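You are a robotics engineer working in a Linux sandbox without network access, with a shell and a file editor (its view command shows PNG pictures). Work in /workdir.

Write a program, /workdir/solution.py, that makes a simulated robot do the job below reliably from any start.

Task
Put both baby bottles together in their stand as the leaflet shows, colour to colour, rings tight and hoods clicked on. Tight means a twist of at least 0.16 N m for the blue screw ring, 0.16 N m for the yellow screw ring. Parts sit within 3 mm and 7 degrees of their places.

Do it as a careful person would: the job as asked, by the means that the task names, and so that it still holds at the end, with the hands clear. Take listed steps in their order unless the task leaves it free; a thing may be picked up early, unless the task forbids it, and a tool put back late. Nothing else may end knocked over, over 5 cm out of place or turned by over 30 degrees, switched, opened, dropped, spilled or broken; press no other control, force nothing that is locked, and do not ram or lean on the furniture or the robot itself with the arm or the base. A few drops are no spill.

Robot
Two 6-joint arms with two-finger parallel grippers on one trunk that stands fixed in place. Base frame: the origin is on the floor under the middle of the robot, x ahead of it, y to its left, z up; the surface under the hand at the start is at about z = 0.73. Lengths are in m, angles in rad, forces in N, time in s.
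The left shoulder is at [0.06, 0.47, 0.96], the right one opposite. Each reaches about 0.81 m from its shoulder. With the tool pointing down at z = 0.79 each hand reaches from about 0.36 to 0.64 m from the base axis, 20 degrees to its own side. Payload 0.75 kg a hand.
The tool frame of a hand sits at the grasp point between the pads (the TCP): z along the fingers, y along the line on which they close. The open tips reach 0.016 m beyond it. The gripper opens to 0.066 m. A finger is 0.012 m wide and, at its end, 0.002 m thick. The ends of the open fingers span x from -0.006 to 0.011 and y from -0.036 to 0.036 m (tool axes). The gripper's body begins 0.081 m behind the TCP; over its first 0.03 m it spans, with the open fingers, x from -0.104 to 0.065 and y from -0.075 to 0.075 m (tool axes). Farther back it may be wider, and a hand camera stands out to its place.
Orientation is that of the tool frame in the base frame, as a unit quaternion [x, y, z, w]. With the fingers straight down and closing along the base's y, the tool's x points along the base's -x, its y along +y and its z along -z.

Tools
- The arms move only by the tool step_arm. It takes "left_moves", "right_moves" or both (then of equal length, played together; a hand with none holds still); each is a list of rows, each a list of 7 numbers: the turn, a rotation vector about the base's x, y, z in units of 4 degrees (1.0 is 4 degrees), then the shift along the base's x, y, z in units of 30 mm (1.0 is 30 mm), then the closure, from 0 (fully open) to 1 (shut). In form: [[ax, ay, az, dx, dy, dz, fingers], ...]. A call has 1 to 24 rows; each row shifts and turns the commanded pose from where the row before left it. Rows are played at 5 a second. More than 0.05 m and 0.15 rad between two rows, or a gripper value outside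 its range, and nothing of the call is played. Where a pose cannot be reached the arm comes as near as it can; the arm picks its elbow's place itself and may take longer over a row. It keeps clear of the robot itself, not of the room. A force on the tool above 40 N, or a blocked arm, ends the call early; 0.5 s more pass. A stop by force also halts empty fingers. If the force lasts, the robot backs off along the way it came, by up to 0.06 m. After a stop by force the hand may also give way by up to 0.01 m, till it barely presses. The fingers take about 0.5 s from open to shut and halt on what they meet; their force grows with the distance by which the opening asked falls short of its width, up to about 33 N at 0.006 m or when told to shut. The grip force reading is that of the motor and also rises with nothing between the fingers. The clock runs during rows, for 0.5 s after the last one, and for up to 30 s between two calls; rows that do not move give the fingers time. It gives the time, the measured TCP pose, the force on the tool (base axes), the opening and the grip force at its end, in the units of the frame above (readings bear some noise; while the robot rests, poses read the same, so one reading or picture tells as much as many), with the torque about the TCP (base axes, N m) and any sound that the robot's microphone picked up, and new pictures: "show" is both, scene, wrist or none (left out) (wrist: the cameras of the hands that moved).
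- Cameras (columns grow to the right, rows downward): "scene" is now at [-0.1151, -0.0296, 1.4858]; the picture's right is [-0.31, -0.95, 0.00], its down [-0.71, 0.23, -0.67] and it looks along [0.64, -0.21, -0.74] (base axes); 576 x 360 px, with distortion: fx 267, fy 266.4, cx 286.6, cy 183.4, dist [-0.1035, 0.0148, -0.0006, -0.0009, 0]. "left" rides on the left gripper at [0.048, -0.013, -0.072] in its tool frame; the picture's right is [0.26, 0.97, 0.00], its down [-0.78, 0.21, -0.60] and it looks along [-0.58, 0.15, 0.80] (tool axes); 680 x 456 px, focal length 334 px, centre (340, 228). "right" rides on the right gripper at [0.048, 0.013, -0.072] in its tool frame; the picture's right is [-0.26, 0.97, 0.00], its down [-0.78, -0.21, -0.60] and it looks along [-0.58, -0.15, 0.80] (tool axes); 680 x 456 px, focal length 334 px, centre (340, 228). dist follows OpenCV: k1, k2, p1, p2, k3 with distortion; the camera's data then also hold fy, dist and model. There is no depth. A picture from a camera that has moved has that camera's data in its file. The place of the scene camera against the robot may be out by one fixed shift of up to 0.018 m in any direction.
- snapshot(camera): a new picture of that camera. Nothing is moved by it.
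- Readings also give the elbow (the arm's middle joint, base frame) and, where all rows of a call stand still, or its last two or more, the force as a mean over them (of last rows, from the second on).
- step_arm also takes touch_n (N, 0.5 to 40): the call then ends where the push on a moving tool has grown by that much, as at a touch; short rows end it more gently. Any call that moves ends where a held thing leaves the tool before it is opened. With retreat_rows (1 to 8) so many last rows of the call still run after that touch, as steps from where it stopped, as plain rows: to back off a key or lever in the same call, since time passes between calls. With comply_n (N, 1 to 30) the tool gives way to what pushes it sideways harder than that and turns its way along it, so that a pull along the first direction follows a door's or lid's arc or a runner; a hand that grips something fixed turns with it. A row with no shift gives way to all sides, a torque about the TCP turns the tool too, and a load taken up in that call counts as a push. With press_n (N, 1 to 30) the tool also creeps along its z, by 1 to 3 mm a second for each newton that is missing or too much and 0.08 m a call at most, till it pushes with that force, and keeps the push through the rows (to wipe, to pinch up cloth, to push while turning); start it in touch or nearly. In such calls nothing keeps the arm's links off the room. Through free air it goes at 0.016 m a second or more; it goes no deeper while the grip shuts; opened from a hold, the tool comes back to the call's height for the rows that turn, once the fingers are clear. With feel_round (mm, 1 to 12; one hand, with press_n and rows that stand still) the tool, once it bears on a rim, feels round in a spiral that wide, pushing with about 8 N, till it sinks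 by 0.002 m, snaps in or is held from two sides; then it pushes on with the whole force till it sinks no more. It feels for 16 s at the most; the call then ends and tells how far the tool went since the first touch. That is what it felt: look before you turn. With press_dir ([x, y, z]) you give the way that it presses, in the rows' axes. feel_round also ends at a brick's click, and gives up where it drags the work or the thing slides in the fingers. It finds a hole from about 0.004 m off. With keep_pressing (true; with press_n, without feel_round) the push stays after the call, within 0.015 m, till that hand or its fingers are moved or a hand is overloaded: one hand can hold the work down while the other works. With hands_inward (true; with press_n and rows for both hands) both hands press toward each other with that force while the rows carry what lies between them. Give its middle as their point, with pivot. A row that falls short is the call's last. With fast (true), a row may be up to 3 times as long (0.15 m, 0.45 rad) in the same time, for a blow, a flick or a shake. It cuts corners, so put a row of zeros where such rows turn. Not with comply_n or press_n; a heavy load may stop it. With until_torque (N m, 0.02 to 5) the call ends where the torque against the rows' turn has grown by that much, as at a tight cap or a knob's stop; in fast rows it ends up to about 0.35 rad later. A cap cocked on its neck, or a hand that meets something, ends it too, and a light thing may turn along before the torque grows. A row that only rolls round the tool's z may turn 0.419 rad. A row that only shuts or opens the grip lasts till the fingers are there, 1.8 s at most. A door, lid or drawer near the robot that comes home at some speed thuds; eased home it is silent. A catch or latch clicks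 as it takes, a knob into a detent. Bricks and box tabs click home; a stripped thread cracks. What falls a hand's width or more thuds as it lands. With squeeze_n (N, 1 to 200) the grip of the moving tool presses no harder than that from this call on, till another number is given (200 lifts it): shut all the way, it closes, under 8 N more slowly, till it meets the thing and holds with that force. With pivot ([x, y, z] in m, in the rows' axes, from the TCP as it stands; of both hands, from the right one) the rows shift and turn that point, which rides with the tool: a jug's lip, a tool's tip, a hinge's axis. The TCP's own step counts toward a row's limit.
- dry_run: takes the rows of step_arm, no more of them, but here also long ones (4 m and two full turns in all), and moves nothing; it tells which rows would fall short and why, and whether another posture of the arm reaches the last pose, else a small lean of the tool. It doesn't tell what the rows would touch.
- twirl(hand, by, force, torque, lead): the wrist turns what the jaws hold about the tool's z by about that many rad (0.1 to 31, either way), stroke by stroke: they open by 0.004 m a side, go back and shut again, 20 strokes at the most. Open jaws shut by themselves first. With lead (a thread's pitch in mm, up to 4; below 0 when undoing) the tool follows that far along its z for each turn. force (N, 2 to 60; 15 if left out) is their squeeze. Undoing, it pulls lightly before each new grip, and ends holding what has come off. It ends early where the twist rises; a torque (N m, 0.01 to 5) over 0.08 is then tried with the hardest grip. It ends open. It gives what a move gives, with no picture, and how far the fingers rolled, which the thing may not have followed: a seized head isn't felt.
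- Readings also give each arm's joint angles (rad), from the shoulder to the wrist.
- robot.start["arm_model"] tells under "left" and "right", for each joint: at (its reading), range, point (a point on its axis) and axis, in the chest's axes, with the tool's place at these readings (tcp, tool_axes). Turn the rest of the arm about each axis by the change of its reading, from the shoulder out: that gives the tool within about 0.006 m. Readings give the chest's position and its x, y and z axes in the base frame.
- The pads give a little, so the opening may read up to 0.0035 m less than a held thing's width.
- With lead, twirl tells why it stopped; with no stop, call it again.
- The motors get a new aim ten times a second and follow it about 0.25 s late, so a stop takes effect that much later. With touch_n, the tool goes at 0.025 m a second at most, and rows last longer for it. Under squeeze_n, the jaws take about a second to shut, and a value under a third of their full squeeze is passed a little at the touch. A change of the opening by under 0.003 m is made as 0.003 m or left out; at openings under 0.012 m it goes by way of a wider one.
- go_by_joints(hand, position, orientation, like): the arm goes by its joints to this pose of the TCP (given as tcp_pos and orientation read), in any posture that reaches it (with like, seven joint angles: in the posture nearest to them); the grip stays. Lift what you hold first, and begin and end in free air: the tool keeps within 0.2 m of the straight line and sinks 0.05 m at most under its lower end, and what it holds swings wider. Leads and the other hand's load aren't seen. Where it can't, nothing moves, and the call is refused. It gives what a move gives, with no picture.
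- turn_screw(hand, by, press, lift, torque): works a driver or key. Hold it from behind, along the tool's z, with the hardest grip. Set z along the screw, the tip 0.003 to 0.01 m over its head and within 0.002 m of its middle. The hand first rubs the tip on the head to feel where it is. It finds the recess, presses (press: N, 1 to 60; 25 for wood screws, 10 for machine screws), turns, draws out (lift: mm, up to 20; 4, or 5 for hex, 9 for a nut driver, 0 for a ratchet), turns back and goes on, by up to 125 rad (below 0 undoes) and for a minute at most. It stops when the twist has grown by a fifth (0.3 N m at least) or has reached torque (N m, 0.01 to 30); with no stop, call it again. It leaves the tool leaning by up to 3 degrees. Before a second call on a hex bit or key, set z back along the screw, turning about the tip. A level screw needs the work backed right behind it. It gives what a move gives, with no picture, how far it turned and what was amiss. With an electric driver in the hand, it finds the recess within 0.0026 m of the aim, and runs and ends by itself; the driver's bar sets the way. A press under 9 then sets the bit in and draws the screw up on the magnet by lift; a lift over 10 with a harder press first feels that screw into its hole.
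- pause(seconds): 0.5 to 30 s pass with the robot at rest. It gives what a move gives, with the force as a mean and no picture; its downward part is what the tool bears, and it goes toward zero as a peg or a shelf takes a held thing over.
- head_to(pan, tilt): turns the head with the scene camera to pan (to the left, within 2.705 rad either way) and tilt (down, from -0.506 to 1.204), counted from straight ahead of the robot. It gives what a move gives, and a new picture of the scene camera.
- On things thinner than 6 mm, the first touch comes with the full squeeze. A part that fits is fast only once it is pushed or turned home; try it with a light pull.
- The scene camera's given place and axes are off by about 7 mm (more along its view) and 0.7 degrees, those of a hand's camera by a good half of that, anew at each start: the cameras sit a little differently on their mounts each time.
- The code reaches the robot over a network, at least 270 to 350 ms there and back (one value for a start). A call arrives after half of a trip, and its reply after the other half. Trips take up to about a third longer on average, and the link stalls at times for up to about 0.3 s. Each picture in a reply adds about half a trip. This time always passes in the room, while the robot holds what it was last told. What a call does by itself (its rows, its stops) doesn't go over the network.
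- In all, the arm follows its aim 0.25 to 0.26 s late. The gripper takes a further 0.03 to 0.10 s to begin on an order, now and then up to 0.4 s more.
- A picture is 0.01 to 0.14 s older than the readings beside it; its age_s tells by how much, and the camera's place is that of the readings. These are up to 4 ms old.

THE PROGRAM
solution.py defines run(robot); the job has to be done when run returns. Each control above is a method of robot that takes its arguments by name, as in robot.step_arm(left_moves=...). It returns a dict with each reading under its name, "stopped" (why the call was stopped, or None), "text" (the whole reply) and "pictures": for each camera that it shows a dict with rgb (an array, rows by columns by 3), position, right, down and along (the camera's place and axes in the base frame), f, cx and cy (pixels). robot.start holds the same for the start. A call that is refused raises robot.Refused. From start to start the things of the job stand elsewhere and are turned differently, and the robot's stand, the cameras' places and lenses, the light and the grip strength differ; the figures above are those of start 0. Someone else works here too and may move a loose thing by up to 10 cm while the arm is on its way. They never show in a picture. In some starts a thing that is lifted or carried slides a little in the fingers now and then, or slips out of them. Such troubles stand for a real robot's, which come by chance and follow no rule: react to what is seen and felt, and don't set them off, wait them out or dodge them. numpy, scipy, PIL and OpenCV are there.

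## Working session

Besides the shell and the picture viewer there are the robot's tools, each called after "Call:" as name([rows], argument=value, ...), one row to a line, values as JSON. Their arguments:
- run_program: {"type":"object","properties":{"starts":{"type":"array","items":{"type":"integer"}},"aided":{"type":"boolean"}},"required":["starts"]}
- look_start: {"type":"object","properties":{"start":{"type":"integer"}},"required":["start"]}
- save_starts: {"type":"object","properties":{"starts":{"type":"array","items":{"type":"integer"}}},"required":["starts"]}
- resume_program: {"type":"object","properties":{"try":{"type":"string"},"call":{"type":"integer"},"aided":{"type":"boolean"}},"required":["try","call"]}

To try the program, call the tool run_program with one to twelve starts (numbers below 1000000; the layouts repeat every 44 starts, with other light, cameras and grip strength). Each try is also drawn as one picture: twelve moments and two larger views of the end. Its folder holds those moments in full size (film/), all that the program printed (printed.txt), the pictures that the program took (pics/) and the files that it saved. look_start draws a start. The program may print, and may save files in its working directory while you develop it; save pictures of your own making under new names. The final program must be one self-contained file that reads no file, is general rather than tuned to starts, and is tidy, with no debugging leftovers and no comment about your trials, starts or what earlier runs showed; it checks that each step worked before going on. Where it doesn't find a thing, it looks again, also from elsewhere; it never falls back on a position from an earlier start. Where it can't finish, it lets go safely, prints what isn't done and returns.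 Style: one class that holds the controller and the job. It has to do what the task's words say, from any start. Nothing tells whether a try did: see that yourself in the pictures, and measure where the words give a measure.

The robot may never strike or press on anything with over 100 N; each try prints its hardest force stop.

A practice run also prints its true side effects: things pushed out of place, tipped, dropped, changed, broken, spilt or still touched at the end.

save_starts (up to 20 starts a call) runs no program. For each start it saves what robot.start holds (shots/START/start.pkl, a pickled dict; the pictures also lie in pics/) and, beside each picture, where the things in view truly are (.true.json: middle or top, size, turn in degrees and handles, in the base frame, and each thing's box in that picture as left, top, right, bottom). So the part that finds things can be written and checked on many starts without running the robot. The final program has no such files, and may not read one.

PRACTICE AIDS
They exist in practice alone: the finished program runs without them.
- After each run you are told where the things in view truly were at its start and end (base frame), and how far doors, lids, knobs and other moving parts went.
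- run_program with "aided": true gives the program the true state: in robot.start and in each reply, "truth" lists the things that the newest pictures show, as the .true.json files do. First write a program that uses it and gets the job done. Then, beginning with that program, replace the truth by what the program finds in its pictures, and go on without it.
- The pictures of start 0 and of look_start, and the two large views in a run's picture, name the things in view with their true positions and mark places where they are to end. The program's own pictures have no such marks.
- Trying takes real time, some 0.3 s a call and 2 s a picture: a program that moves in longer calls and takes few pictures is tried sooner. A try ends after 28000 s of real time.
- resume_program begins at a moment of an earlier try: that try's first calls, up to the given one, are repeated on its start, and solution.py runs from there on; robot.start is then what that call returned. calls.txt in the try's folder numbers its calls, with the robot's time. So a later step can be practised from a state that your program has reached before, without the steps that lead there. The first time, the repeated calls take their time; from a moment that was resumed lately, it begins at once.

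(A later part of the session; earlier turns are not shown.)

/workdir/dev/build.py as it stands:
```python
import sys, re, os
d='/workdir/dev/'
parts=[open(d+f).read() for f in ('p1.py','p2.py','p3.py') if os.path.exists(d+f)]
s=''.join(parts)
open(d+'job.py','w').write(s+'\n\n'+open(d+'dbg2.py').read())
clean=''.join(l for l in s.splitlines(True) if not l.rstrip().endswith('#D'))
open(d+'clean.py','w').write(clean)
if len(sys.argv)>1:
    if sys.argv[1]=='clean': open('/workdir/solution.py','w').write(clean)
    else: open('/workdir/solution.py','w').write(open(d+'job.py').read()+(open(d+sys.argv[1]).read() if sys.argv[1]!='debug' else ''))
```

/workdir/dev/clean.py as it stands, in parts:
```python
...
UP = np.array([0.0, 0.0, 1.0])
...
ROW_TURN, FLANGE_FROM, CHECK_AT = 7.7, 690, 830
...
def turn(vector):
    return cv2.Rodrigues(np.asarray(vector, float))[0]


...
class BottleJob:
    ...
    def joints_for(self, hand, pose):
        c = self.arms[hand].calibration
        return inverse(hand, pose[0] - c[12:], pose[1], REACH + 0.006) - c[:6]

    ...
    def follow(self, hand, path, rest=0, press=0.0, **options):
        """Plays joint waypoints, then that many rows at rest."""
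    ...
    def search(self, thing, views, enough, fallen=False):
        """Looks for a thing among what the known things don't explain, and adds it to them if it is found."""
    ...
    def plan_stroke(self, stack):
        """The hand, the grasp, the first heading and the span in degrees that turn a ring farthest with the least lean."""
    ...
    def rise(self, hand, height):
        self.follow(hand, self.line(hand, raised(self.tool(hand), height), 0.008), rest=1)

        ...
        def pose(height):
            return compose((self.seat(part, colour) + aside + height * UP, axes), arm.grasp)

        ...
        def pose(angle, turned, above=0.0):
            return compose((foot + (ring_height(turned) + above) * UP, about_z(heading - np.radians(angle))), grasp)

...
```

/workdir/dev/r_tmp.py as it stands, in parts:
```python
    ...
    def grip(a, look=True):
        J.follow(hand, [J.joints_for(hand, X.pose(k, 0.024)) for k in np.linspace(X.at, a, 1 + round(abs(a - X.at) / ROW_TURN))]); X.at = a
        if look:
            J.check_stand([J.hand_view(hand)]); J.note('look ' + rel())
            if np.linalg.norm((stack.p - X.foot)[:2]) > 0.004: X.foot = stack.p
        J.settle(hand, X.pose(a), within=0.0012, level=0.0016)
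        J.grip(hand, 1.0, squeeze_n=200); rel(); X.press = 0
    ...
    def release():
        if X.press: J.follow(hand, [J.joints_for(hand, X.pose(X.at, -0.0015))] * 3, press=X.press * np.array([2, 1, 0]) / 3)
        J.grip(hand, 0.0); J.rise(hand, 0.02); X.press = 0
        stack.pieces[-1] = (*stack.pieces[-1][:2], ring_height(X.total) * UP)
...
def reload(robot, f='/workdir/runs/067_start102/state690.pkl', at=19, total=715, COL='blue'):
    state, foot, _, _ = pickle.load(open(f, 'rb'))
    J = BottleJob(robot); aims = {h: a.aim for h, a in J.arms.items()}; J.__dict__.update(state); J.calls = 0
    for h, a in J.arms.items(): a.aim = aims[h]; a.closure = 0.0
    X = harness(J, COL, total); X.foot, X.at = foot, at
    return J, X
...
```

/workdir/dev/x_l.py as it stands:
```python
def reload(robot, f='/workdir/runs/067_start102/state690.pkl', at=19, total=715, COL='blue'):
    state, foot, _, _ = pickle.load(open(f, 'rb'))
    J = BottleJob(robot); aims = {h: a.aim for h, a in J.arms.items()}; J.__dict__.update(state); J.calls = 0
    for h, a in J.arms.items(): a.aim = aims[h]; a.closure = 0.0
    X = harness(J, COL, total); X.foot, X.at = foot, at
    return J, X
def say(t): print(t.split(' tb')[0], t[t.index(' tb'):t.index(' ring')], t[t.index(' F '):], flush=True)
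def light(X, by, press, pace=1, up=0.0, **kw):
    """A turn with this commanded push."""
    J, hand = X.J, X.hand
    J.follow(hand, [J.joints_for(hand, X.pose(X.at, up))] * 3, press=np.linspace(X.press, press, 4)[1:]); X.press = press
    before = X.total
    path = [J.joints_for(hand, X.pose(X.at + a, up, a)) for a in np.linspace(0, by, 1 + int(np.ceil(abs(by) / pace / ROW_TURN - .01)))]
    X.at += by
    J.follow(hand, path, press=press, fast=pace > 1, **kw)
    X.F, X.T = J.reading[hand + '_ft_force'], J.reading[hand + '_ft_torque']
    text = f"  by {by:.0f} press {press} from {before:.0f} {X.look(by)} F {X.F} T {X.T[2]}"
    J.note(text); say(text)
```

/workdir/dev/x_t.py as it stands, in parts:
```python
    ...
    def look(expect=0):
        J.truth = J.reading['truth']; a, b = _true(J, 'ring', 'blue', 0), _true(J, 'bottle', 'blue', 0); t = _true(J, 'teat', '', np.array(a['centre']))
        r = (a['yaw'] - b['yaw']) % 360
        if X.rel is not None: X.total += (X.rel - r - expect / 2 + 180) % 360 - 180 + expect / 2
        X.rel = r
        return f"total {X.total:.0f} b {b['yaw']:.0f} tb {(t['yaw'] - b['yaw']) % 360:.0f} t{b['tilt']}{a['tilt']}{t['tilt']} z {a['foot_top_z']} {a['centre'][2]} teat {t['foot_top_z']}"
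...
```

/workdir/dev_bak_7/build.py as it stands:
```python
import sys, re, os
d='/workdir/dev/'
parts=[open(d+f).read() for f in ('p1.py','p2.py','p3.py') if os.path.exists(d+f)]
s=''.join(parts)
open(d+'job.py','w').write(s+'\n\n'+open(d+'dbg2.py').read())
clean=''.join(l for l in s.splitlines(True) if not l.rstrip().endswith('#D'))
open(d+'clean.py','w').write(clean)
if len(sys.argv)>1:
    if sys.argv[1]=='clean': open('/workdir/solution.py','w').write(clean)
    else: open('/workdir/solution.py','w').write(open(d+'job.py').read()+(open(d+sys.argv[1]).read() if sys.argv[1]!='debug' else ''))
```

```bash
cd /workdir && sed -n 1,110p dev/p1.py; sed -n 1,260p dev/p2.py
```

```text
"""Puts two baby bottles together in their stand: bottles, teats, screw rings, hoods.

The hand cameras calibrate the arms against the parts. Every part is then fitted to the pictures
as a solid of revolution: before it is gripped, while it is held, and after it is let go.
"""
from types import SimpleNamespace

import cv2
import numpy as np
from scipy.spatial.transform import Rotation

UP = np.array([0.0, 0.0, 1.0])
TABLE_Z, BOARD_Z = 0.73, 0.74
LEAFLET = 0.23  # How far behind the board's middle the leaflet may stand.
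WORK_AREA = np.array([[0.16, -0.66], [0.70, 0.45]])

SHOULDER = {"left": np.array([0.06, 0.47, 0.96]), "right": np.array([0.06, -0.47, 0.96])}
PARK = {"left": np.array([0.30, 0.44, 1.05]), "right": np.array([0.30, -0.47, 1.05])}
HEAD_POSES = ((-0.1, 0.85), (0.1, 0.95), (-0.3, 0.95))
UPPER_ARM, FOREARM, HAND, UPPER_ARM_BEND = 0.30594, 0.30, 0.1997, 0.1974
REACH, OPENING = 0.593, 0.066
FINGERTIP, TIP_WIDTH = np.array([0.0037, 0.0, 0.016]), 0.01  # The middle of the fingers' ends, in the tool frame.
CHEST_X, CHEST_Z = 0.252, 1.02
JOINT_RANGE = np.array([[-2.2, -0.3, 0.1, -1.9, 0.3, -2.85], [2.2, 1.2, 2.6, 1.9, 2.1, 2.85]])
SAG, RUN_UP = np.array([0, 0.013, 0.004, 0, 0, 0]), np.array([0, 0.04, 0.02, 0, 0, 0])
STIFFNESS = np.array([120.0, 230.0, 200.0, 25.0, 40.0, 15.0])
# Joint offsets, the camera's shift and turn on its mount, the shift of the arm's base.
CALIBRATION_SPREAD = np.array([.012, .008, .008, .04, .04, .05] + [.004] * 3 + [.007] * 3 + [.007, .004, .002])

COLOURS = ("blue", "yellow", "tan", "green", "white", "dark")
DARK = COLOURS.index("dark")
SILHOUETTE, HOLE, CREASE = range(3)
SOCKET_AT = {"blue": np.array([0, 0.055, 0.008]), "yellow": np.array([0, -0.055, 0.008])}

# Where the fingers take a part. Heights count from its foot: low is where the fingertips end, and the fingers cross
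# the axis a depth behind their tips. A hold with bother serves only to get a part out of an awkward place.
HOLDS = {name: SimpleNamespace(low=low, depth=depth, width=width, squeeze=squeeze, bother=bother)
         for name, low, depth, width, squeeze, bother in (
             ("body", 0.058, 0.012, 0.054, 20, 0), ("dome", 0.0135, 0.006, 0.0316, 6, 0), ("nipple", 0.036, 0.006, 0.0128, 6, 0.5),
             ("flange", 0.004, 0.006, 0.0428, 6, 0.5), ("rim", 0.003, 0.006, 0.054, 33, 0), ("collar", 0.017, 0.006, 0.0472, 200, 0.5),
             ("skirt", 0.008, 0.010, 0.0531, 10, 0), ("crown", 0.02, 0.006, 0.0525, 10, 0.5), ("top", 0.048, 0.0, 0.0, 200, 0))}

# In the leaflet's order. Seat is the height over the bottle's foot at which the part is let go; it is lined up for the
# last time at gap over that, and is clear of everything under it at clear. Aims tell, try by try, how many mm it is held
# away from the shoulder and to the left of that. Sway is how far a picture may turn it in the fingers, slack how far it
# may slide in them, and rests are the tilts at which it can lie.
PARTS = {
    "bottle": SimpleNamespace(holds=["body"], seat=0.0, gap=0.036, clear=0.045, within=0.0012,
                              aims=[(0, 0), (0, 0)], sway=0.08, slack=0.018, rests=(1.57, np.pi)),
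    "teat": SimpleNamespace(holds=["dome", "nipple", "flange"], seat=0.1058, gap=0.011, clear=0.035, within=0.0007,
                            aims=[(-0.5, 0), (-1, 0), (0.3, 0)], sway=0.08, slack=0.006, rests=(0.96, 1.97)),
    "ring": SimpleNamespace(holds=["rim", "collar"], seat=0.107, gap=0.013, clear=0.056, within=0.0006,
                            aims=[(-1, 0.5), (-1.7, 0.5), (-0.3, 0), (-1.5, -0.3), (-1, 1.2)],
                            sway=0.08, slack=0.004, rests=(1.57, np.pi)),
    "hood": SimpleNamespace(holds=["skirt", "crown"], seat=0.1148, gap=0.0135, clear=0.050, within=0.0007,
                            aims=[(0, 0)], sway=0.004, slack=0.012, rests=(1.57, np.pi)),
}
ORDER = [(kind, colour) for kind in PARTS for colour in SOCKET_AT]
SOFT = ("teat", "hood")
RING_HOME, PITCH, TWIST = 0.1005, 0.003, 0.16
# A ring's turn counts in degrees from where its thread takes. It meets the teat's flange after FLANGE_FROM and still
# turns lightly at CHECK_AT, just short of being tight. The push on it keeps the bottle from turning along.
ROW_TURN, FLANGE_FROM, CHECK_AT = 7.7, 690, 830
RUNNING_PUSH, FIRM_PUSH, MOST_FORCE, MOST_JAMS = 23, 31, 34, 3
LEANS, SPINS, RELAY_EFFORT = np.arange(-13, 14) * 0.2, np.arange(24) * np.pi / 12, 0.5


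# Geometry

def unit(v):
    return v / np.maximum(np.linalg.norm(v, axis=-1, keepdims=True), 1e-12)


def sigmoid(x):
    return 1 / (1 + np.exp(-np.clip(x, -30, 30)))


def turn(vector):
    return cv2.Rodrigues(np.asarray(vector, float))[0]


def turn_of(matrix):
    return Rotation.from_matrix(matrix).as_rotvec()


def about_y(a):
    c, s = np.cos(a), np.sin(a)
    return np.array([[c, 0, s], [0, 1, 0], [-s, 0, c]])


def about_z(a):
    c, s = np.cos(a), np.sin(a)
    return np.array([[c, -s, 0], [s, c, 0], [0, 0, 1]])


def turn_between(a, b):
    axis = np.cross(a, b)
    if np.linalg.norm(axis) < 1e-9:
        return np.eye(3) if a @ b > 0 else about_y(np.pi)
    return turn(unit(axis) * np.arctan2(np.linalg.norm(axis), a @ b))


def tilt_of(axes):
    return np.arccos(np.clip(axes[2, 2], -1, 1))


def compose(a, b):
    """The pose b, given in the frame a, in the frame that a is given in. A pose is a point and axes."""
    return a[0] + a[1] @ b[0], a[1] @ b[1]

class BottleJob:
    """The controller and the job. A step that fails raises RuntimeError; the job then looks again and retries."""

    def __init__(self, robot):
        self.robot, self.reading = robot, robot.start
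        self.arms = {hand: SimpleNamespace(calibration=np.zeros(15), aim=forward(hand, self.joints(hand) - SAG),
                                           closure=0.0, load=None, grasp=None, hold=None, taken_at=0.0, origin=None)
                     for hand in SHOULDER}
        self.rng = np.random.default_rng(0)
        self.head, self.scene_error = HEAD_POSES[0], np.zeros(6)
        self.board, self.stand = make_thing("board", "green"), make_thing("stand", "white")
        self.loose = [make_thing(kind, "tan" if kind == "teat" else colour) for kind, colour in ORDER]
        self.things = []
        self.stacks = {}
        self.threads = {colour: SimpleNamespace(turned=0.0, way=1, stalls=0, jams=0, back_to=0.0, running=[], twist=0.0)
                        for colour in SOCKET_AT}
        self.sounds = ""

    # Kinematics

    def joints(self, hand):
        axes = Rotation.from_quat(self.reading[hand + "_orientation"]).as_matrix()
        return inverse(hand, np.array(self.reading[hand + "_tcp_pos"]), axes)

    def tool(self, hand, q=None, calibration=None):
        """The true pose of the tool at these joint readings."""
        c = self.arms[hand].calibration if calibration is None else calibration
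        p, axes = forward(hand, (self.joints(hand) if q is None else q) + c[:6])
        return p + c[12:], axes

    def camera(self, hand, q, calibration=None):
        c = self.arms[hand].calibration if calibration is None else calibration
        offset, mount = camera_mount(hand)
        return compose(self.tool(hand, q, c), (offset + c[6:9], turn(c[9:12]) @ mount))

    def joints_for(self, hand, pose):
        c = self.arms[hand].calibration
        return inverse(hand, pose[0] - c[12:], pose[1], REACH + 0.006) - c[:6]

    def line(self, hand, pose, step=0.03, start=None):
        """Joint waypoints along a straight line of the tool."""
        p, axes = start or self.tool(hand)
        shift, rotation = pose[0] - p, turn_of(pose[1] @ axes.T)
        count = int(max(1, np.ceil(np.linalg.norm(shift) / step), np.ceil(np.linalg.norm(rotation) / 0.1)))
        return [self.joints_for(hand, (p + shift * t, turn(rotation * t) @ axes)) for t in np.arange(1, count + 1) / count]

    @staticmethod
    def sweep(hand, start, end):
        """Joint waypoints along a straight line of the joints."""
        poses = [forward(hand, start + (end - start) * t) for t in np.linspace(0, 1, 9)]
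        need = max(max(np.linalg.norm(b[0] - a[0]) / 0.028, np.linalg.norm(turn_of(b[1] @ a[1].T)) / 0.11)
                   for a, b in zip(poses, poses[1:]))
        count = int(np.ceil(8 * need)) or 1
        return [start + (end - start) * (i + 1) / count for i in range(count)]

    # Room to move

    def ground(self, points):
        on_board = (abs((points - self.board.p) @ self.board.R)[..., :2] < self.board.shape.half).all(-1)
        return np.where(on_board, BOARD_Z, TABLE_Z)

    def others(self, *ignored):
        return [thing for thing in self.things if not any(thing is other for other in (self.board, *ignored))]

    def room(self, pose, obstacles, extra=()):
        """The least distance of the open gripper, and of extra points on it, from the table, the leaflet and the obstacles."""
        local = np.vstack([GRIPPER, *extra])
        points = local @ pose[1].T + pose[0]
        over = points[:, 2] - self.ground(points)
        over += np.where(local[:, 2] > -0.01, np.minimum(4 * over, 0.012), 0)
        before_leaflet = self.board.p[0] + LEAFLET + 0.6 * (points[:, 2] - TABLE_Z) - points[:, 0]
        near = [thing for thing in obstacles if np.linalg.norm(thing.p - pose[0]) < 0.35]
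        return min(over.min(), before_leaflet.min() + 0.01, *(distance_to(thing, points) for thing in near))

    def load_points(self, hand):
        arm = self.arms[hand]
        return [arm.load.shape.hull @ arm.grasp[1] + invert(arm.grasp)[0]] if arm.load else []

    def strain(self, hand, pose):
        """How awkward a pose is for the arm; infinite where it can't take it."""
        reach = np.linalg.norm(pose[0] - self.arms[hand].calibration[12:] - HAND * pose[1][:, 2] - SHOULDER[hand])
        body = pose[0] - 0.14 * pose[1][:, 2]
        before_chest = body[0] - CHEST_X + max(0, body[2] - CHEST_Z) * 5
        if reach > REACH or before_chest < 0:
            return np.inf
        q = self.joints_for(hand, pose)
        if (q < JOINT_RANGE[0]).any() or (q > JOINT_RANGE[1]).any():
            return np.inf
        return 8 * max(0, reach - 0.56, 0.02 - before_chest) + 0.6 * max(0, 0.6 - q[4]) + 0.1 * abs(q[3]) + 0.1 * abs(q[5])

    def effort(self, hand, pose, rise, obstacles, limit=3.0):
        """The cost of coming down to a pose from that far above it; infinite beyond the limit."""
        cost = (np.pi - tilt_of(pose[1])) ** 2
        for height in (0, rise):
            cost += self.strain(hand, raised(pose, height)) / 2 if cost < limit else np.inf
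        if cost < limit:
            room = min(self.room(raised(pose, height), obstacles) for height in (0, 0.025))
            cost += 60 * max(0, 0.015 - room) if room > 0.004 else np.inf
        return cost if cost < limit else np.inf

    # Motion

    def command_for(self, hand, q, press=0.0):
        """The pose to ask for so that the soft joints rest at q and press down with that force."""
        give = jacobian(hand, q)[2] * press / STIFFNESS if press else 0
        return forward(hand, q - SAG - give)

    def follow(self, hand, path, rest=0, press=0.0, **options):
        """Plays joint waypoints, then that many rows at rest."""
        arm, rows, most_turn = self.arms[hand], [], 0.44 if options.get("fast") else 0.145
        for q, force in zip(path, np.broadcast_to(press, len(path))):
            (p, axes), arm.aim = arm.aim, self.command_for(hand, q, force)
            row = np.r_[turn_of(arm.aim[1] @ axes.T), arm.aim[0] - p]
            count = 1 + int(max(np.linalg.norm(row[:3]) / most_turn, np.linalg.norm(row[3:]) / 0.048))
            rows += [[*(row / count / np.repeat([np.radians(4), 0.03], 3)).tolist(), arm.closure]] * count
        rows += [[0.0] * 6 + [arm.closure]] * rest
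        for first in range(0, len(rows), 24):
            self.reading = self.robot.step_arm(**{hand + "_moves": rows[first:first + 24]}, **options)
            self.log(hand)  #D
            self.sounds += " ".join(line for line in self.reading["text"].splitlines() if line.startswith("heard"))
            if self.reading["stopped"] or "out of reach" in self.reading["text"]:
                arm.aim = forward(hand, self.joints(hand))
                raise RuntimeError(f"the {hand} arm stopped short: {self.reading['stopped'] or 'out of reach'}")

    def grip(self, hand, closure, **options):
        self.arms[hand].closure = closure
        self.follow(hand, [], rest=1, **options)
        return self.reading[hand + "_gripper_width"]

    def trim(self, hand, pose, point=np.zeros(3), gain=1.0):
        """Takes the tool's miss of a pose as an error of the command; gives the miss at a point of the tool."""
        arm, (p, axes), (now, now_axes) = self.arms[hand], pose, self.tool(hand)
        miss = p + axes @ point - now - now_axes @ point
        rotation = turn_of(axes @ now_axes.T)
        rotation *= gain * (np.linalg.norm(rotation) > 0.012)
        arm.aim = arm.aim[0] - gain * miss + np.cross(rotation, axes @ point), turn(-rotation) @ arm.aim[1]
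        return miss

    def settle(self, hand, pose, point=np.zeros(3), within=0.001, level=0.003):
        """Comes down to a pose, always the same way for the joints' friction, till a point of the tool is in place."""
        arm = self.arms[hand]
        p, axes = self.tool(hand, self.joints_for(hand, pose) - RUN_UP)
        back = p - pose[0] + HAND * (pose[1] - axes)[:, 2]
        start = pose[0] + 0.025 * back / back[2] + 0.01 * unit(np.cross(UP, pose[0] - SHOULDER[hand])), pose[1]
        corner = pose[0] + 0.014 * back / back[2], pose[1]
        for attempt in range(5):
            path = self.line(hand, start, 0.015)
            self.follow(hand, path + path[-1:] + self.line(hand, corner, 0.004, start) + self.line(hand, pose, 0.0025, corner), 1)
            miss = self.trim(hand, pose, point, 0)
            askew = np.linalg.norm(turn_of(pose[1] @ self.tool(hand)[1].T))
            self.note(f"      settle {attempt} miss {np.round(miss * 1000, 1)} {askew:.3f}")  #D
            if np.linalg.norm(miss[:2]) < within and abs(miss[2]) < level and askew < 0.02:
                arm.aim = arm.aim[0] - miss[2] * UP, arm.aim[1]
                return
            self.trim(hand, pose, point, 0.7 if attempt else 1.0)
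        if np.linalg.norm(miss) > 0.006:
            raise RuntimeError(f"the {hand} hand doesn't come to its place")

    def travel(self, hand, goal):
        """Goes to a pose in free air, no higher than the things on the way ask for."""
        start, extra, obstacles = self.tool(hand), self.load_points(hand), self.others(self.arms[hand].load)
        wanted = min(0.022, self.room(goal, obstacles, extra) - 0.003)
        for lift in np.arange(0, 0.3, 0.02):
            first = raised(start, lift)
            last = raised(goal, max(0, first[0][2] - goal[0][2]) if lift else 0)
            across = self.sweep(hand, self.joints_for(hand, first), self.joints_for(hand, last))
            if all(self.room(pose, obstacles, extra) > wanted for pose in [first] + [self.tool(hand, q) for q in across]):
                break
        else:
            raise RuntimeError(f"the {hand} hand finds no free way")
        rise = self.line(hand, first, 0.015, start) if lift else []
        descent = self.line(hand, goal, 0.02, last) if last[0][2] > goal[0][2] else []
        self.follow(hand, rise + rise[-1:] + across + across[-1:] * 2 + descent, rest=1)
        if np.linalg.norm(self.tool(hand)[0] - goal[0]) > 0.04:
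            raise RuntimeError(f"the {hand} hand was held up on its way")

    def park(self, hand):
        if np.linalg.norm(self.tool(hand)[0] - PARK[hand]) > 0.04:
            self.travel(hand, (PARK[hand], tool_axes(0, 0)))

    def make_way_for(self, hand):
        self.park("left" if hand == "right" else "right")

    # Seeing

    def scene_view(self):
        self.reading = self.robot.head_to(pan=self.head[0], tilt=self.head[1])
        picture = self.reading["pictures"]["scene"]
        rgb = np.asarray(picture["rgb"])
        view = SimpleNamespace(hand=None, f=2 * picture["f"], centre=np.array(rgb.shape[1::-1]) - 0.5, error=self.scene_error)
        lens = np.array([[picture["f"], 0, picture["cx"] - 0.5], [0, picture.get("fy", picture["f"]), picture["cy"] - 0.5], [0, 0, 1]])
        straight = np.array([[view.f, 0, view.centre[0]], [0, view.f, view.centre[1]], [0, 0, 1]])
        lookup = cv2.initUndistortRectifyMap(lens, np.array(picture.get("dist", np.zeros(5)), float), None, straight,
                                             (2 * rgb.shape[1], 2 * rgb.shape[0]), cv2.CV_32FC1)
        view.given = np.array(picture["position"]), self.camera_axes(picture)
        return self.develop(view, cv2.remap(rgb, *lookup, cv2.INTER_CUBIC))

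    def hand_view(self, hand):
        self.follow(hand, [], rest=1, show="wrist")
        picture = self.reading["pictures"][hand]
        view = SimpleNamespace(hand=hand, f=picture["f"], centre=np.array([picture["cx"], picture["cy"]]) - 0.5, error=np.zeros(6))
        view.q = inverse(hand, np.array(self.reading[hand + "_tcp_pos"]), self.camera_axes(picture) @ camera_mount(hand)[1].T)
        return self.develop(view, np.asarray(picture["rgb"]))

    @staticmethod
    def camera_axes(picture):
        return Rotation.from_matrix(np.column_stack([picture["right"], picture["down"], picture["along"]])).as_matrix()

    def develop(self, view, rgb):
        self.keep(view, rgb)  #D
        view.image = (cv2.GaussianBlur(rgb.astype(np.float32), (0, 0), 0.7) * 100).astype(np.uint16)
        view.maps, view.held = colour_maps(rgb), []
        self.aim_view(view)
        return view

    def aim_view(self, view):
        p, axes = self.camera(view.hand, view.q) if view.hand else view.given
        view.p, view.R = p + view.error[:3], turn(view.error[3:]) @ axes

    def look_around(self, hand, points):
        """A picture of each point that the hand can get a view of, each from another side."""
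        self.make_way_for(hand)
        views = []
        for point in points:
            for _ in range(200):
                heading = bearing(hand, point) + self.rng.uniform(-0.7, 0.7)
                axes = tool_axes(heading, self.rng.uniform(-0.1, 0.55)) @ about_z(self.rng.choice([-1.4, -0.7, 0, 0, 0.7, 1.4]))
                sight = axes @ [self.rng.uniform(-0.5, -0.25), self.rng.uniform(-0.2, 0.2), 1]
                offset = axes @ camera_mount(hand)[0]
                height = max(0.92, point[2] + 0.1) + self.rng.uniform(0, 0.06)
                pose = point + sight * (height + offset[2] - point[2]) / sight[2] - offset, axes
                if self.strain(hand, pose) < 0.45 and self.room(pose, self.others()) > 0.035:
                    self.travel(hand, pose)
                    views.append(self.hand_view(hand))
                    break
        return views

    def look_beside(self, hand, pose):
        """Two pictures of what lies under a pose, past the fingers and their load."""
        across = unit(pose[1][:, 1] * [1, 1, 0])
        backward = np.cross(UP, across) * (0.015 + 0.1 * pose[1][2, 0])
        obstacles, views = self.others(self.arms[hand].load), []
        for side in (1, -1, 0.5, -0.5, 0):
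            choices = [(pose[0] + 0.065 * side * across + share * backward + lift * UP, pose[1])
                       for share in (1, 0, -1) for lift in np.arange(0, 0.1, 0.015)]
            free = [p for p in choices if self.strain(hand, p) < np.inf and self.room(p, obstacles, self.load_points(hand)) > 0.018]
            if free and len(views) < 2:
                self.travel(hand, free[0])
                views.append(self.inspect(hand) if self.arms[hand].load else self.hand_view(hand))
        return views or [self.hand_view(hand)]

    def adjust(self, matches, things, calibrate=False):
        """One Gauss-Newton step on the things' poses and, if asked, on the arms' calibration and each view's own error."""
        matches = [match for match in matches if match is not None and len(match.points)]
        views = list({id(match.view): match.view for match in matches}.values()) if calibrate else []
        column, spreads, misses = {}, [], []

        def add(key, spread, miss):
            column[key] = slice(len(spreads), len(spreads) + len(spread))
            spreads.extend(spread)
```

```bash
cd /workdir && cat runs/073_start102/printed.txt | cut -c1-260 | head -40; cat tmp/mc2.py; cat dev/dbg2.py
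```

```text
stroke left 0.2 138.6
t18 test after nothing: moved 1 total 716 spin -13 tb 95 t111 ring [0.448, 0.043, 0.859] teat [0.447, 0.043, 0.878] bottle [0.449, 0.043] -0.4
   w 0.0198 total 715 spin 0 tb 95 t000 ring [0.449, 0.042, 0.86] teat [0.45, 0.041, 0.879] bottle [0.449, 0.042]
   dome 100 0 total 715 spin 22 tb 88 t000 ring [0.447, 0.041, 0.86] teat [0.448, 0.041, 0.879] bottle [0.447, 0.041]
   dome 70 0 total 716 spin -26 tb 91 t000 ring [0.449, 0.04, 0.86] teat [0.45, 0.041, 0.878] bottle [0.449, 0.04]
   dome 100 15 total 715 spin 30 tb 91 t000 ring [0.447, 0.042, 0.859] teat [0.448, 0.042, 0.878] bottle [0.447, 0.042]
   dome 70 15 total 716 spin -29 tb 91 t000 ring [0.448, 0.043, 0.859] teat [0.45, 0.043, 0.878] bottle [0.448, 0.043]
   dome total 717 spin -3 tb 91 t111 ring [0.445, 0.041, 0.86] teat [0.445, 0.042, 0.879] bottle [0.446, 0.042]
t104 test after dome: moved 0 total 717 spin -14 tb 90 t111 ring [0.445, 0.044, 0.859] teat [0.445, 0.043, 0.878] bottle [0.446, 0.043] -0.37
   w 0.0107
   nipple total 717 spin 0 tb 90 t000 ring [0.448, 0.042, 0.86] teat [0.447, 0.041, 0.878] bottle [0.448, 0.042]
t167 test after nipple: moved 0 total 717 spin -15 tb 89 t111 ring [0.446, 0.044, 0.859] teat [0.445, 0.043, 0.878] bottle [0.446, 0.043] -0.41
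   rock total 677 spin -25 tb 90 t111 ring [0.445, 0.043, 0.86] teat [0.444, 0.042, 0.878] bottle [0.445, 0.043]
   rock total 677 spin 0 tb 89 t000 ring [0.447, 0.042, 0.86] teat [0.447, 0.043, 0.878] bottle [0.447, 0.042]
t245 test after rock: moved -12 total 665 spin -1 tb 89 t111 ring [0.445, 0.044, 0.86] teat [0.445, 0.044, 0.878] bottle [0.446, 0.043] -0.16
  no lock
  no lock
import sys,io,contextlib; sys.path.insert(0,'/workdir/dev')
import numpy as np, clean as c
from types import SimpleNamespace as NS
def trial(seed,sig,span,pcatch,verbose=False):
    r=np.random.default_rng(seed)
    J=c.BottleJob.__new__(c.BottleJob)
    S=NS(a=0.,catch=None,two=False,spin=0.,grip=False,bias=0,strokes=0,seat=r.uniform(845,866),mu=r.uniform(.009,.0115),armed=True,calls=0)
    bias=r.normal(0,sig*.7,40); bias=np.convolve(bias,np.ones(3)/3**.5,'same'); fb=r.uniform(4,8)-np.linspace(0,8,40).clip(0,4)+r.normal(0,1,40)
    J.threads={'blue':NS(turned=0.0, way=1, stalls=0, jams=0, back_to=0.0, running=[], twist=0.0)}
    J.stacks={'blue':NS(p=np.zeros(3),pieces=[(0,0,0)])}
    for f in 'review make_way_for check_stand look_beside travel hand_view rise'.split(): setattr(J,f,lambda *a,**k:None)
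    J.ring_is_down=lambda *a:True
    J.plan_stroke=lambda s:('left',(np.zeros(3),np.eye(3)),np.radians(100),span)
    J.joints_for=lambda h,p:100-np.degrees(np.arctan2(p[1][1,0],p[1][0,0]))
    def settle(h,p,**k): S.spin=J.joints_for(h,p)
    J.settle=settle
    def close(*a): S.grip=True; S.strokes+=1; S.lost=r.uniform(0,3)
    J.close_on=close; J.grip=lambda *a:setattr(S,'grip',False)
    def follow(h,path,press=0,fast=False):
        if not S.grip: return
        T=0;F=0; S.calls+=1
        for q,p in zip(path,np.broadcast_to(press,len(path))):
            d=q-S.spin; S.spin=q; i=int(round(q/c.ROW_TURN)); F=p+fb[i]; hold=S.mu*(F+r.normal(0,1.5))
            if abs(d)<1e-6: continue
            w=np.sign(d); d-=w*S.lost; S.lost=0
            if S.a<690: S.catch=None; S.armed=True
            if S.armed and S.a+d>690:
                S.armed=False
                if r.random()<pcatch: S.catch=r.choice([704,713,732,745,760,790,815,837]); S.two=r.random()<.2
            need=.05+np.interp(S.a+d,[660,700,780,840,860],[0,-.015,.01,.08,.13])
            lim=min(S.seat,S.catch or 999)
            if w<0 and S.two and S.catch and S.a>=S.catch: need=.4
            if need>hold: T=hold
            elif S.a+d>lim: S.a=lim; T=hold
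            else: S.a+=d*(1-.05*(need/hold)**2); T=need
            T=w*(T+.07+bias[i])+r.normal(0,sig*.7)
        J.reading={'left_ft_force':np.array([6,7,F+r.normal()]),'left_ft_torque':[0,0,T]}
        if verbose: print(f"   true {S.a:.0f} count {J.threads['blue'].turned:.0f} F {F:.0f} T {T:.2f} rows {len(path)} fast {fast}")
    J.follow=follow
    try:
        with contextlib.redirect_stdout(sys.stdout if verbose else io.StringIO()): J.tighten('blue')
    except RuntimeError: return 0,S.strokes,9,0
    t=J.threads['blue']
    return S.a>=828,S.strokes,t.jams,S.calls
trial(1,.03,123.2,0,True); trial(3,.03,200.2,1,True)
for span in (53.9,92.4,123.2,200.2):
   for sig in (.025,.04):
    o=''
    for pc in (0,.3):
        R=np.array([trial(s,sig,span,pc) for s in range(200)],float)
        o+=' | ok %.3f strokes %.1f jams %.2f calls %.0f'%(*R.mean(0),)
    print(span,sig,o)
import pickle, time, os, copy
np.set_printoptions(linewidth=200, suppress=True, legacy="1.25")
TRUE_NAME={'bottle':'baby bottle','ring':'screw ring','hood':'bottle hood','teat':'bottle teat','stand':'bottle stand','board':'draining board'}
def _note(self, text):
    with open("notes.txt", "a") as f: print(text, file=f)
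    if text.startswith("=="): self.fails = 0
    if text.startswith("  !!"):
        self.fails = getattr(self, "fails", 0) + 1
        if self.fails >= 4: raise SystemExit
def _log(self, hand):
    self.calls = getattr(self, "calls", 0) + 1
    r = self.reading
    if "out of reach" in r["text"]: self.note("   ! " + r["text"][:400])
    if r["stopped"] or "heard" in r["text"]:
        self.note(f"   ! t={r['t']} call {self.calls} {r['stopped']} {[l for l in r['text'].splitlines() if l.startswith('heard')]}")
def _keep(self, view, rgb):
    if view.hand is None: self.calls = getattr(self, "calls", 0) + 1
    view.png = cv2.imencode(".png", rgb, [cv2.IMWRITE_PNG_COMPRESSION, 1])[1]
    view.truth = self.reading.get("truth"); view.t = self.reading.get("t"); view.call = self.calls
    self.truth = view.truth
def _slim(v): return SimpleNamespace(**{k: x for k, x in vars(v).items() if k not in ("image", "maps")})
def _dump_survey(self, scene, views):
    pickle.dump((_slim(scene), [_slim(v) for v in views]), open("survey.pkl", "wb"))
    if getattr(self, "only_survey", False): raise SystemExit
def _true(self, kind, colour, p):
    c = [x for x in self.truth or [] if x['name'].endswith(TRUE_NAME[kind]) and (kind in ('teat','stand','board') or x['name'].startswith(colour))]
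    return min(c, key=lambda x: np.linalg.norm(np.array(x['centre']) - p)) if c else None
def _true_offset(self, part, colour):
    a = _true(self, part.kind, part.colour, middle_of(part))
    b = _true(self, 'stand' if part.kind == 'bottle' else 'bottle', colour, part.p)
    if not (a and b): return ''
    at = about_z(np.radians(b['yaw'] + 90)) @ SOCKET_AT[colour] if part.kind == 'bottle' else 0
    return f"TRUE d {np.round((np.array(a['centre']) - b['centre'] - at)[:2] * 1000, 1)} z {a['foot_top_z'][0]} tilt {a['tilt']} mine z {part.p[2]:.4f}"
def _true_ring(self, colour):
    a, b, s = _true(self, 'ring', colour, 0), _true(self, 'bottle', colour, 0), _true(self, 'stand', colour, 0)
    return f"TRUE z {a['foot_top_z'][0]} rel {(a['yaw'] - b['yaw']) % 360:.0f} bottle {b['yaw']} {b['centre']} stand yaw {s and s['yaw']}" if a and b else ''
def _sketch(self, view, tag, part=None):
    os.makedirs("dbg", exist_ok=True)
    state = {k: v for k, v in vars(self).items() if k in ("things", "arms", "stand", "stacks", "loose", "board")}
    pickle.dump((_slim(view), state), open(f"dbg/{view.call:04d}_{tag}.pkl", "wb"))
def _checkpoint(self, steps):
    if hasattr(self, "resume_steps"):
        del steps[:len(steps) - self.__dict__.pop("resume_steps")]
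    self.calls = getattr(self, "calls", 0)
    self.note(f"== {steps[0][0]}  call {self.calls} t={self.reading['t']} cpu {time.process_time():.0f}")
    os.makedirs("dbg", exist_ok=True)
    pickle.dump({k: v for k, v in vars(self).items() if k not in ("robot", "reading")} | {"resume_steps": len(steps)}, open(f"dbg/cp_{self.calls}.pkl", "wb"))
    if len(steps) <= getattr(self, "stop_at", 0): raise SystemExit
for _n in ("note", "log", "keep", "dump_survey", "true_offset", "true_ring", "sketch", "checkpoint"):
    setattr(BottleJob, _n, globals()["_" + _n])
def resume(robot, path, stop_at=0):
    J = BottleJob(robot); J.__dict__.update(pickle.load(open(path, "rb"))); J.stop_at = stop_at
    try: J.run()
    except SystemExit: pass
def run(robot):
    try: BottleJob(robot).run()
    except SystemExit: print("debug stop")
```

```bash
cd /workdir && cat > dev/r_l6.py <<'EOF'
def run(robot):
    import time
    t0 = time.time()
    J, X = reload(robot); hand = X.hand
    stack = J.stacks['blue']; _, grasp, heading, span = J.plan_stroke(stack)
    def short(t): return t.split(' tb')[0] + t[t.index(' bottle'):]
    def state(name, before, expect):
        text = X.look(expect)
        print(f"t{time.time() - t0:.0f} {name} from {before:.0f} {short(text)} F {J.reading[hand + '_ft_force']} T {J.reading[hand + '_ft_torque'][2]}", flush=True)
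        return X.total - before
    def room(by):
        if not X.press or not 0 <= X.at + by <= span:
            if X.press: X.release()
            X.grip(0 if by > 0 else span); J.follow(hand, [J.joints_for(hand, X.pose(X.at))] * 3, press=np.array([8, 16, 24])); X.press = 24
    def quiet(by, press=24, step=ROW_TURN):
        room(by); before = X.total
        path = [J.joints_for(hand, X.pose(X.at + a, 0, a)) for a in np.linspace(0, by, 1 + int(np.ceil(abs(by) / step - .01)))[1:]]
        X.at += by; J.follow(hand, path, press=press); X.press = press
        return state(f'turn {by}', before, by)
    def rock(by, amp=0.07, press=23, rows=17):
        room(by); before = X.total
        def tilted(a, k):
            p, R = X.pose(a); T = turn(amp * np.array([np.cos(0.8 * k), np.sin(0.8 * k), 0])); centre = X.foot + 0.05 * UP
            return centre + T @ (p - centre), T @ R
        path = [J.joints_for(hand, tilted(X.at + by * k / rows, k)) for k in range(rows)]
        X.at += by; J.follow(hand, path + [J.joints_for(hand, X.pose(X.at))] * 2, press=press); X.press = press
        return state(f'ROCK {by}', before, by)
    X.look(); X.press = 0
    n = 0
    while time.time() - t0 < 1000:
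        try:
            stuck = 0
            while stuck < 3:
                if quiet(30) > 20: stuck = 0; continue
                d = rock(60 if stuck < 2 else 30, 0.07 if stuck < 2 else 0.1)
                stuck = 0 if d > 20 else stuck + 1
                if X.total > 850 and (stuck or n > 1): break
            print('  end of pass at', round(X.total)); n += 1
            stuck = 0
            goal = min(690, X.total - 30)
            while X.total > goal and stuck < 5:
                if quiet(-min(100, max(20, round(X.total - goal + 3))), 26) > -12: stuck += rock(-60) > -12
        except RuntimeError as e:
            print('  ', e); X.press = 0; J.grip(hand, 0.0); J.rise(hand, 0.02); X.at = 70
EOF
cat dev/x_g.py dev/x_l.py dev/r_l6.py > dev/r_tmp.py; python3 dev/build.py r_tmp.py
```

```text
(no output)
```

Call:
resume_program(try="067_start102", call=360, aided=true)

```text
start 102: the program ran to its end; ended at 1331 s after 180 calls; force stops 0; side effects: blue ring is still touched; picture: runs/074_start102/film.png
truly, at the start (base frame, m): blue baby bottle middle [0.477, 0.161, 0.796], turned 175.0 degrees; bottle teat middle [0.562, 0.082, 0.764], turned -117.0 degrees; yellow baby bottle middle [0.555, -0.167, 0.796], turned -117.0 degrees; bottle teat middle [0.539, -0.072, 0.764], turned 110.0 degrees; blue screw ring middle [0.32, -0.263, 0.75], turned -150.0 degrees; blue bottle hood middle [0.385, 0.225, 0.764], turned -180.0 degrees; yellow screw ring middle [0.301, 0.132, 0.75], turned 91.0 degrees; yellow bottle hood middle [0.324, -0.074, 0.764], turned 53.0 degrees; green draining board middle [0.42, -0.015, 0.735], turned -90.0 degrees; bottle stand middle [0.45, -0.015, 0.759], turned -90.0 degrees
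truly, at the end (base frame, m): blue baby bottle middle [0.444, 0.046, 0.804], turned -7.0 degrees; bottle teat middle [0.442, 0.047, 0.878], turned 86.0 degrees; yellow baby bottle middle [0.446, -0.065, 0.804], turned -101.0 degrees; bottle teat middle [0.446, -0.065, 0.878], turned -38.0 degrees; blue screw ring middle [0.443, 0.046, 0.86], turned -116.0 degrees; blue bottle hood middle [0.384, 0.225, 0.764], turned -180.0 degrees; yellow screw ring middle [0.301, 0.132, 0.75], turned 91.0 degrees; yellow bottle hood middle [0.324, -0.074, 0.764], turned 53.0 degrees; bottle stand middle [0.445, -0.01, 0.759], turned -89.0 degrees; green draining board middle [0.42, -0.015, 0.735], turned -90.0 degrees; bottle leaflet middle [0.729, -0.068, 0.863], turned -88.0 degrees
 0.041] F [7.0, -9.0, 28.2] T 0.01
t350 turn 30 from 772 total 801 spin 1 bottle [0.447, 0.041] F [9.5, -10.5, 27.5] T 0.1
t359 turn 30 from 801 total 830 spin 2 bottle [0.447, 0.042] F [-4.0, 3.7, 23.5] T 0.14
t369 turn 30 from 830 total 855 spin 5 bottle [0.447, 0.043] F [-6.9, 3.5, 23.7] T 0.3
t420 turn 30 from 855 total 855 spin 27 bottle [0.447, 0.042] F [8.0, -9.1, 26.8] T 0.29
t442 ROCK 60 from 855 total 857 spin 57 bottle [0.447, 0.042] F [6.5, -7.4, 27.1] T 0.16
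  end of pass at 857
t502 turn -100 from 857 total 762 spin -3 bottle [0.446, 0.044] F [-2.2, 4.9, 24.2] T -0.17
t549 turn -75 from 763 total 690 spin -1 bottle [0.445, 0.045] F [7.0, -6.9, 29.7] T -0.17
t555 turn 30 from 690 total 718 spin 1 bottle [0.445, 0.045] F [-3.2, 1.8, 23.8] T 0.1
t562 turn 30 from 718 total 749 spin 0 bottle [0.445, 0.045] F [-5.2, 3.3, 24.0] T 0.1
t602 turn 30 from 749 total 777 spin 0 bottle [0.446, 0.043] F [6.2, -5.9, 29.9] T 0.09
t611 turn 30 from 777 total 805 spin 2 bottle [0.446, 0.043] F [6.5, -7.1, 30.0] T 0.12
t621 turn 30 from 805 total 835 spin 1 bottle [0.445, 0.043] F [-4.0, 3.3, 23.8] T 0.16
t629 turn 30 from 835 total 857 spin 7 bottle [0.445, 0.044] F [-5.4, 4.8, 24.4] T 0.35
t680 turn 30 from 858 total 859 spin 26 bottle [0.446, 0.043] F [8.5, -9.3, 27.0] T 0.33
t705 ROCK 60 from 859 total 860 spin 57 bottle [0.445, 0.043] F [6.6, -8.1, 27.7] T 0.15
  end of pass at 860
t765 turn -100 from 860 total 767 spin -6 bottle [0.445, 0.045] F [-3.7, 5.2, 25.2] T -0.17
t818 turn -80 from 766 total 688 spin -1 bottle [0.444, 0.045] F [8.2, -9.0, 29.5] T -0.16
t827 turn 30 from 688 total 718 spin 0 bottle [0.444, 0.045] F [-0.4, 0.1, 24.0] T 0.05
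t834 turn 30 from 718 total 747 spin 1 bottle [0.444, 0.046] F [-6.5, 3.6, 25.1] T 0.07
t879 turn 30 from 748 total 777 spin 1 bottle [0.445, 0.044] F [5.6, -5.6, 29.0] T 0.11
t888 turn 30 from 777 total 806 spin 1 bottle [0.445, 0.044] F [7.9, -6.6, 27.7] T 0.11
t898 turn 30 from 806 total 834 spin 2 bottle [0.444, 0.044] F [-1.4, 1.0, 23.8] T 0.15
t907 turn 30 from 834 total 858 spin 7 bottle [0.444, 0.045] F [-3.0, 1.6, 24.1] T 0.28
t950 turn 30 from 857 total 859 spin 24 bottle [0.445, 0.044] F [7.2, -8.9, 27.7] T 0.32
t974 ROCK 60 from 859 total 860 spin 58 bottle [0.445, 0.044] F [6.8, -8.0, 27.0] T 0.18
  end of pass at 860
t1021 turn -100 from 860 total 764 spin -2 bottle [0.444, 0.046] F [-4.4, 3.5, 26.5] T -0.22
t1067 turn -77 from 764 total 688 spin -1 bottle [0.444, 0.046] F [3.2, -2.4, 29.0] T -0.18
```

```bash
cd /workdir; ls runs | tail -3; head -20 runs/074_start102/printed.txt | cut -c1-200
```

```text
072_start102
073_start102
074_start102
stroke left 0.2 138.6
t27 turn 30 from 716 total 715 spin 30 bottle [0.448, 0.041] F [6.7, -8.4, 30.3] T 0.31
t48 ROCK 60 from 715 total 716 spin 61 bottle [0.448, 0.042] F [8.1, -9.5, 29.0] T 0.14
t57 turn 30 from 716 total 716 spin 30 bottle [0.448, 0.042] F [-6.6, 3.6, 26.0] T 0.34
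t103 ROCK 60 from 716 total 716 spin 56 bottle [0.448, 0.042] F [8.4, -8.8, 29.0] T 0.08
t114 turn 30 from 716 total 716 spin 30 bottle [0.447, 0.043] F [-3.4, -0.6, 26.2] T 0.29
t137 ROCK 30 from 716 total 716 spin 29 bottle [0.448, 0.042] F [7.1, -9.2, 29.7] T 0.02
  end of pass at 716
t144 turn -33 from 716 total 716 spin -32 bottle [0.448, 0.043] F [8.0, -9.3, 32.1] T -0.38
t162 ROCK -60 from 716 total 716 spin -61 bottle [0.448, 0.043] F [7.8, -7.0, 29.3] T -0.25
t203 turn -33 from 716 total 716 spin -31 bottle [0.449, 0.043] F [8.3, -8.4, 32.7] T -0.4
t223 ROCK -60 from 716 total 715 spin -60 bottle [0.447, 0.043] F [5.5, -6.2, 29.7] T -0.25
t230 turn -32 from 715 total 716 spin -33 bottle [0.448, 0.043] F [-4.2, 8.5, 26.6] T -0.39
t275 ROCK -60 from 715 total 703 spin -45 bottle [0.448, 0.043] F [7.0, -6.3, 29.8] T -0.17
t280 turn -20 from 703 total 683 spin 0 bottle [0.448, 0.043] F [-0.5, 0.0, 30.4] T -0.18
t287 turn 30 from 683 total 712 spin 0 bottle [0.448, 0.043] F [-4.6, 4.3, 25.6] T 0.12
t294 turn 30 from 712 total 742 spin 1 bottle [0.448, 0.043] F [-7.4, 5.9, 25.6] T 0.12
t341 turn 30 from 743 total 772 spin 0 bottle [0.448, 0.041] F [7.0, -9.0, 28.2] T 0.01
t350 turn 30 from 772 total 801 spin 1 bottle [0.447, 0.041] F [9.5, -10.5, 27.5] T 0.1
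t359 turn 30 from 801 total 830 spin 2 bottle [0.447, 0.042] F [-4.0, 3.7, 23.5] T 0.14
```

```bash
cd /workdir && python3 - <<'EOF'
import re,glob,numpy as np
for f in sorted(glob.glob('runs/0[4-7]*/notes.txt')):
    rows=[]
    for l in open(f):
        m=re.search(r'by (-?\d+) .*from (\d+) total (\d+) spin (-?\d+).* F \[(.*?)\] T (-?[\d.]+)',l)
        if m: rows.append((int(m[1]),int(m[2]),int(m[3]),int(m[4]),float(m[5].split(',')[2]),float(m[6])))
    if not rows: continue
    R=np.array(rows); by,a,b,spin,F,T=R.T
    free=abs(b-a)>abs(by)-8; st=abs(b-a)<abs(by)-12; big=(abs(by)>=15)&(F>18)
    def s(m): return '%2d %5.2f..%5.2f med %5.2f F%3.0f'%(m.sum(),T[m].min(),T[m].max(),np.median(T[m]),np.median(F[m])) if m.any() else ' '*31
    print(f[5:17].ljust(12),'| fwd free',s(big&free&(by>0)&(b<800)),'| stall',s(big&st&(by>0)),'| back free',s(big&free&(by<0)),'| stall',s(big&st&(by<0)))
EOF
head -3 runs/074_start102/calls.txt | cut -c1-400; ls runs/074_start102
```

```text
067_start102 | fwd free  5  0.12.. 0.15 med  0.13 F 19 | stall  2  0.31.. 0.37 med  0.34 F 27 | back free                                 | stall  7 -0.46..-0.36 med -0.38 F 30
068_start102 | fwd free                                 | stall                                 | back free                                 | stall                                
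071_start102 | fwd free 12  0.05.. 0.15 med  0.11 F 20 | stall                                 | back free 28 -0.23..-0.14 med -0.18 F 30 | stall                                
1 5.4 s step_arm
2 11.1 s step_arm
3 12.1 s step_arm
calls.txt
dbg
film
film.png
notes.txt
pics
printed.txt
solution.py
```

```bash
cd /workdir && for r in runs/06[0-4]*; do echo $r; grep -E "turn -?[0-9]+ F" $r/notes.txt 2>/dev/null | sed -E 's/.*turn (-?[0-9]+) F .*-> \[[^,]*, [^,]*, ([^]]*)\] T \[[^,]*, [^,]*, ([^]]*)\].*count ([0-9-]+) rise ([-0-9.]+).*/\1@\4:\3(\2)/' | tr '\n' ' '; echo; done | cut -c1-1100
```

```text
runs/060_start17
      turn 12 F [-6.3, 3.9, 21.6] T [-0.03, -0.19, 0.15] want 22 press 17 count 90 rise 0.00 stalls 0       turn 12 F [-5.2, 2.4, 21.1] T [0.0, -0.16, 0.14] want 22 press 17 count 181 rise -0.01 stalls 0       turn 12 F [-5.8, 3.2, 21.3] T [-0.02, -0.17, 0.11] want 22 press 17 count 271 rise -0.03 stalls 0       turn 12 F [-5.6, 3.2, 21.1] T [-0.07, -0.24, 0.15] want 22 press 17 count 362 rise 0.00 stalls 0       turn 12 F [-4.3, 1.8, 20.6] T [-0.09, -0.28, 0.16] want 22 press 17 count 452 rise 0.01 stalls 0       turn 12 F [-4.6, 2.1, 20.7] T [-0.01, -0.32, 0.17] want 22 press 17 count 542 rise 0.02 stalls 0       turn 7 F [2.9, -2.9, 20.4] T [0.08, -0.35, 0.09] want 22 press 17 count 594 rise -0.06 stalls 0       turn 2 F [-4.2, 3.0, 20.2] T [-0.06, -0.32, 0.11] want 22 press 18 count 610 rise -0.04 stalls 0       turn 2 F [-4.9, 3.1, 23.8] T [-0.01, -0.36, 0.18] want 22 press 19 count 625 rise 0.03 stalls 0       turn 1 F [-6.7, 4.0, 21.9] T [-0.03, -0.21, 0.13] want 22 press 18 count 633 rise -0.02 stalls 0       turn 2 F [5.9, -7.1, 22.7] T [0.2, -0.13, 0.09] want 22 press 17 co
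runs/060_start4
      turn 19 F [-3.3, 4.0, 19.4] T [-0.04, -0.26, 0.11] want 22 press 17 count 144 rise 0.00 stalls 0       turn 19 F [-5.1, 4.2, 20.1] T [-0.03, -0.3, 0.08] want 22 press 17 count 289 rise -0.01 stalls 0       turn 19 F [-5.2, 5.1, 20.6] T [-0.06, -0.18, 0.09] want 22 press 17 count 433 rise 0.00 stalls 0       turn 19 F [-5.0, 6.3, 20.6] T [0.06, -0.1, 0.09] want 22 press 17 count 577 rise 0.00 stalls 0       turn 3 F [-1.6, 4.0, 20.1] T [-0.09, -0.06, 0.13] want 22 press 17 count 598 rise 0.04 stalls 0       turn 2 F [5.1, -4.9, 24.4] T [0.16, 0.07, 0.1] want 22 press 18 count 614 rise 0.01 stalls 0       turn 2 F [4.9, -5.5, 22.5] T [0.14, 0.15, 0.12] want 22 press 17 count 629 rise 0.02 stalls 0       turn 2 F [1.4, -1.6, 20.6] T [0.06, 0.01, 0.11] want 22 press 16 count 644 rise 0.00 stalls 0       turn 2 F [2.6, -2.2, 22.1] T [0.0, 0.07, 0.1] want 22 press 17 count 660 rise 0.00 stalls 0       turn 2 F [-3.5, 3.7, 16.7] T [0.09, -0.13, 0.08] want 18 press 14 count 675 rise -0.02 stalls 0       turn 2 F [-0.4, -1.0, 14.6] T [0.11, -0.04, 0.1] want 15 press 11 count 691 rise 0.
runs/060_start8
      turn 16 F [-5.4, 5.7, 19.6] T [-0.05, -0.12, 0.13] want 22 press 17 count 121 rise 0.00 stalls 0       turn 16 F [-6.1, 5.9, 19.0] T [-0.12, -0.14, 0.14] want 22 press 17 count 242 rise 0.01 stalls 0       turn 16 F [-2.8, 2.3, 21.3] T [0.05, -0.03, 0.11] want 22 press 17 count 364 rise -0.02 stalls 0       turn 16 F [-6.1, 5.9, 20.6] T [-0.06, -0.17, 0.13] want 22 press 17 count 485 rise 0.00 stalls 0       turn 15 F [-5.4, 6.3, 20.3] T [-0.07, -0.16, 0.12] want 22 press 17 count 598 rise -0.01 stalls 0       turn 1 F [-6.6, 6.3, 21.3] T [-0.1, -0.15, 0.11] want 22 press 18 count 606 rise -0.01 stalls 0       turn 2 F [4.9, -4.3, 22.1] T [0.12, 0.0, 0.1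] want 22 press 17 count 619 rise -0.02 stalls 0       turn 2 F [3.3, -2.9, 20.5] T [0.01, -0.07, 0.13] want 22 press 17 count 635 rise 0.01 stalls 0       turn 2 F [4.9, -4.2, 22.0] T [0.12, 0.03, 0.1] want 22 press 18 count 650 rise -0.02 stalls 0       turn 2 F [4.6, -4.3, 19.2] T [0.09, 0.0, 0.1] want 21 press 17 count 666 rise -0.01 stalls 0       turn 2 F [-3.2, 3.3, 15.4] T [-0.14, -0.18, 0.09] want 17 press 14 count 681 
runs/061_start8

runs/062_start8

runs/063_start8

runs/064_start10
108@106:0.15(21.8) 108@212:0.12(19.4) 108@317:0.18(19.0) 108@423:0.15(19.7) 108@529:0.16(22.1) 108@635:0.1(19.6) 57@690:0.07(23.1) 108@796:0.16(26.7) 28@822:0.11(28.9) 70@862:0.41(28.7) 108@106:0.14(21.4) 108@212:0.13(22.0) 108@317:0.13(20.1) 108@423:0.12(18.7) 108@529:0.12(18.5) 108@635:0.09(20.0) 57@690:0.11(23.5) 108@796:0.2(23.3) 28@822:0.17(29.2) 70@862:0.34(24.3) 
runs/064_start11
108@106:0.13(20.8) 108@212:0.14(20.7) 108@317:0.14(21.9) 108@423:0.09(19.5) 108@529:0.13(21.6) 108@635:0.1(21.4) 57@690:0.11(23.3) 108@796:0.16(23.7) 28@822:0.15(27.4) 70@862:0.39(24.2) 200@198:0.2(25.5) 200@396:0.16(25.1) 200@595:0.16(25.1) 97@690:0.12(22.8) 134@822:0.16(25.7) 66@888:0.29(34.1) 70@926:0.41(26.6) 
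```

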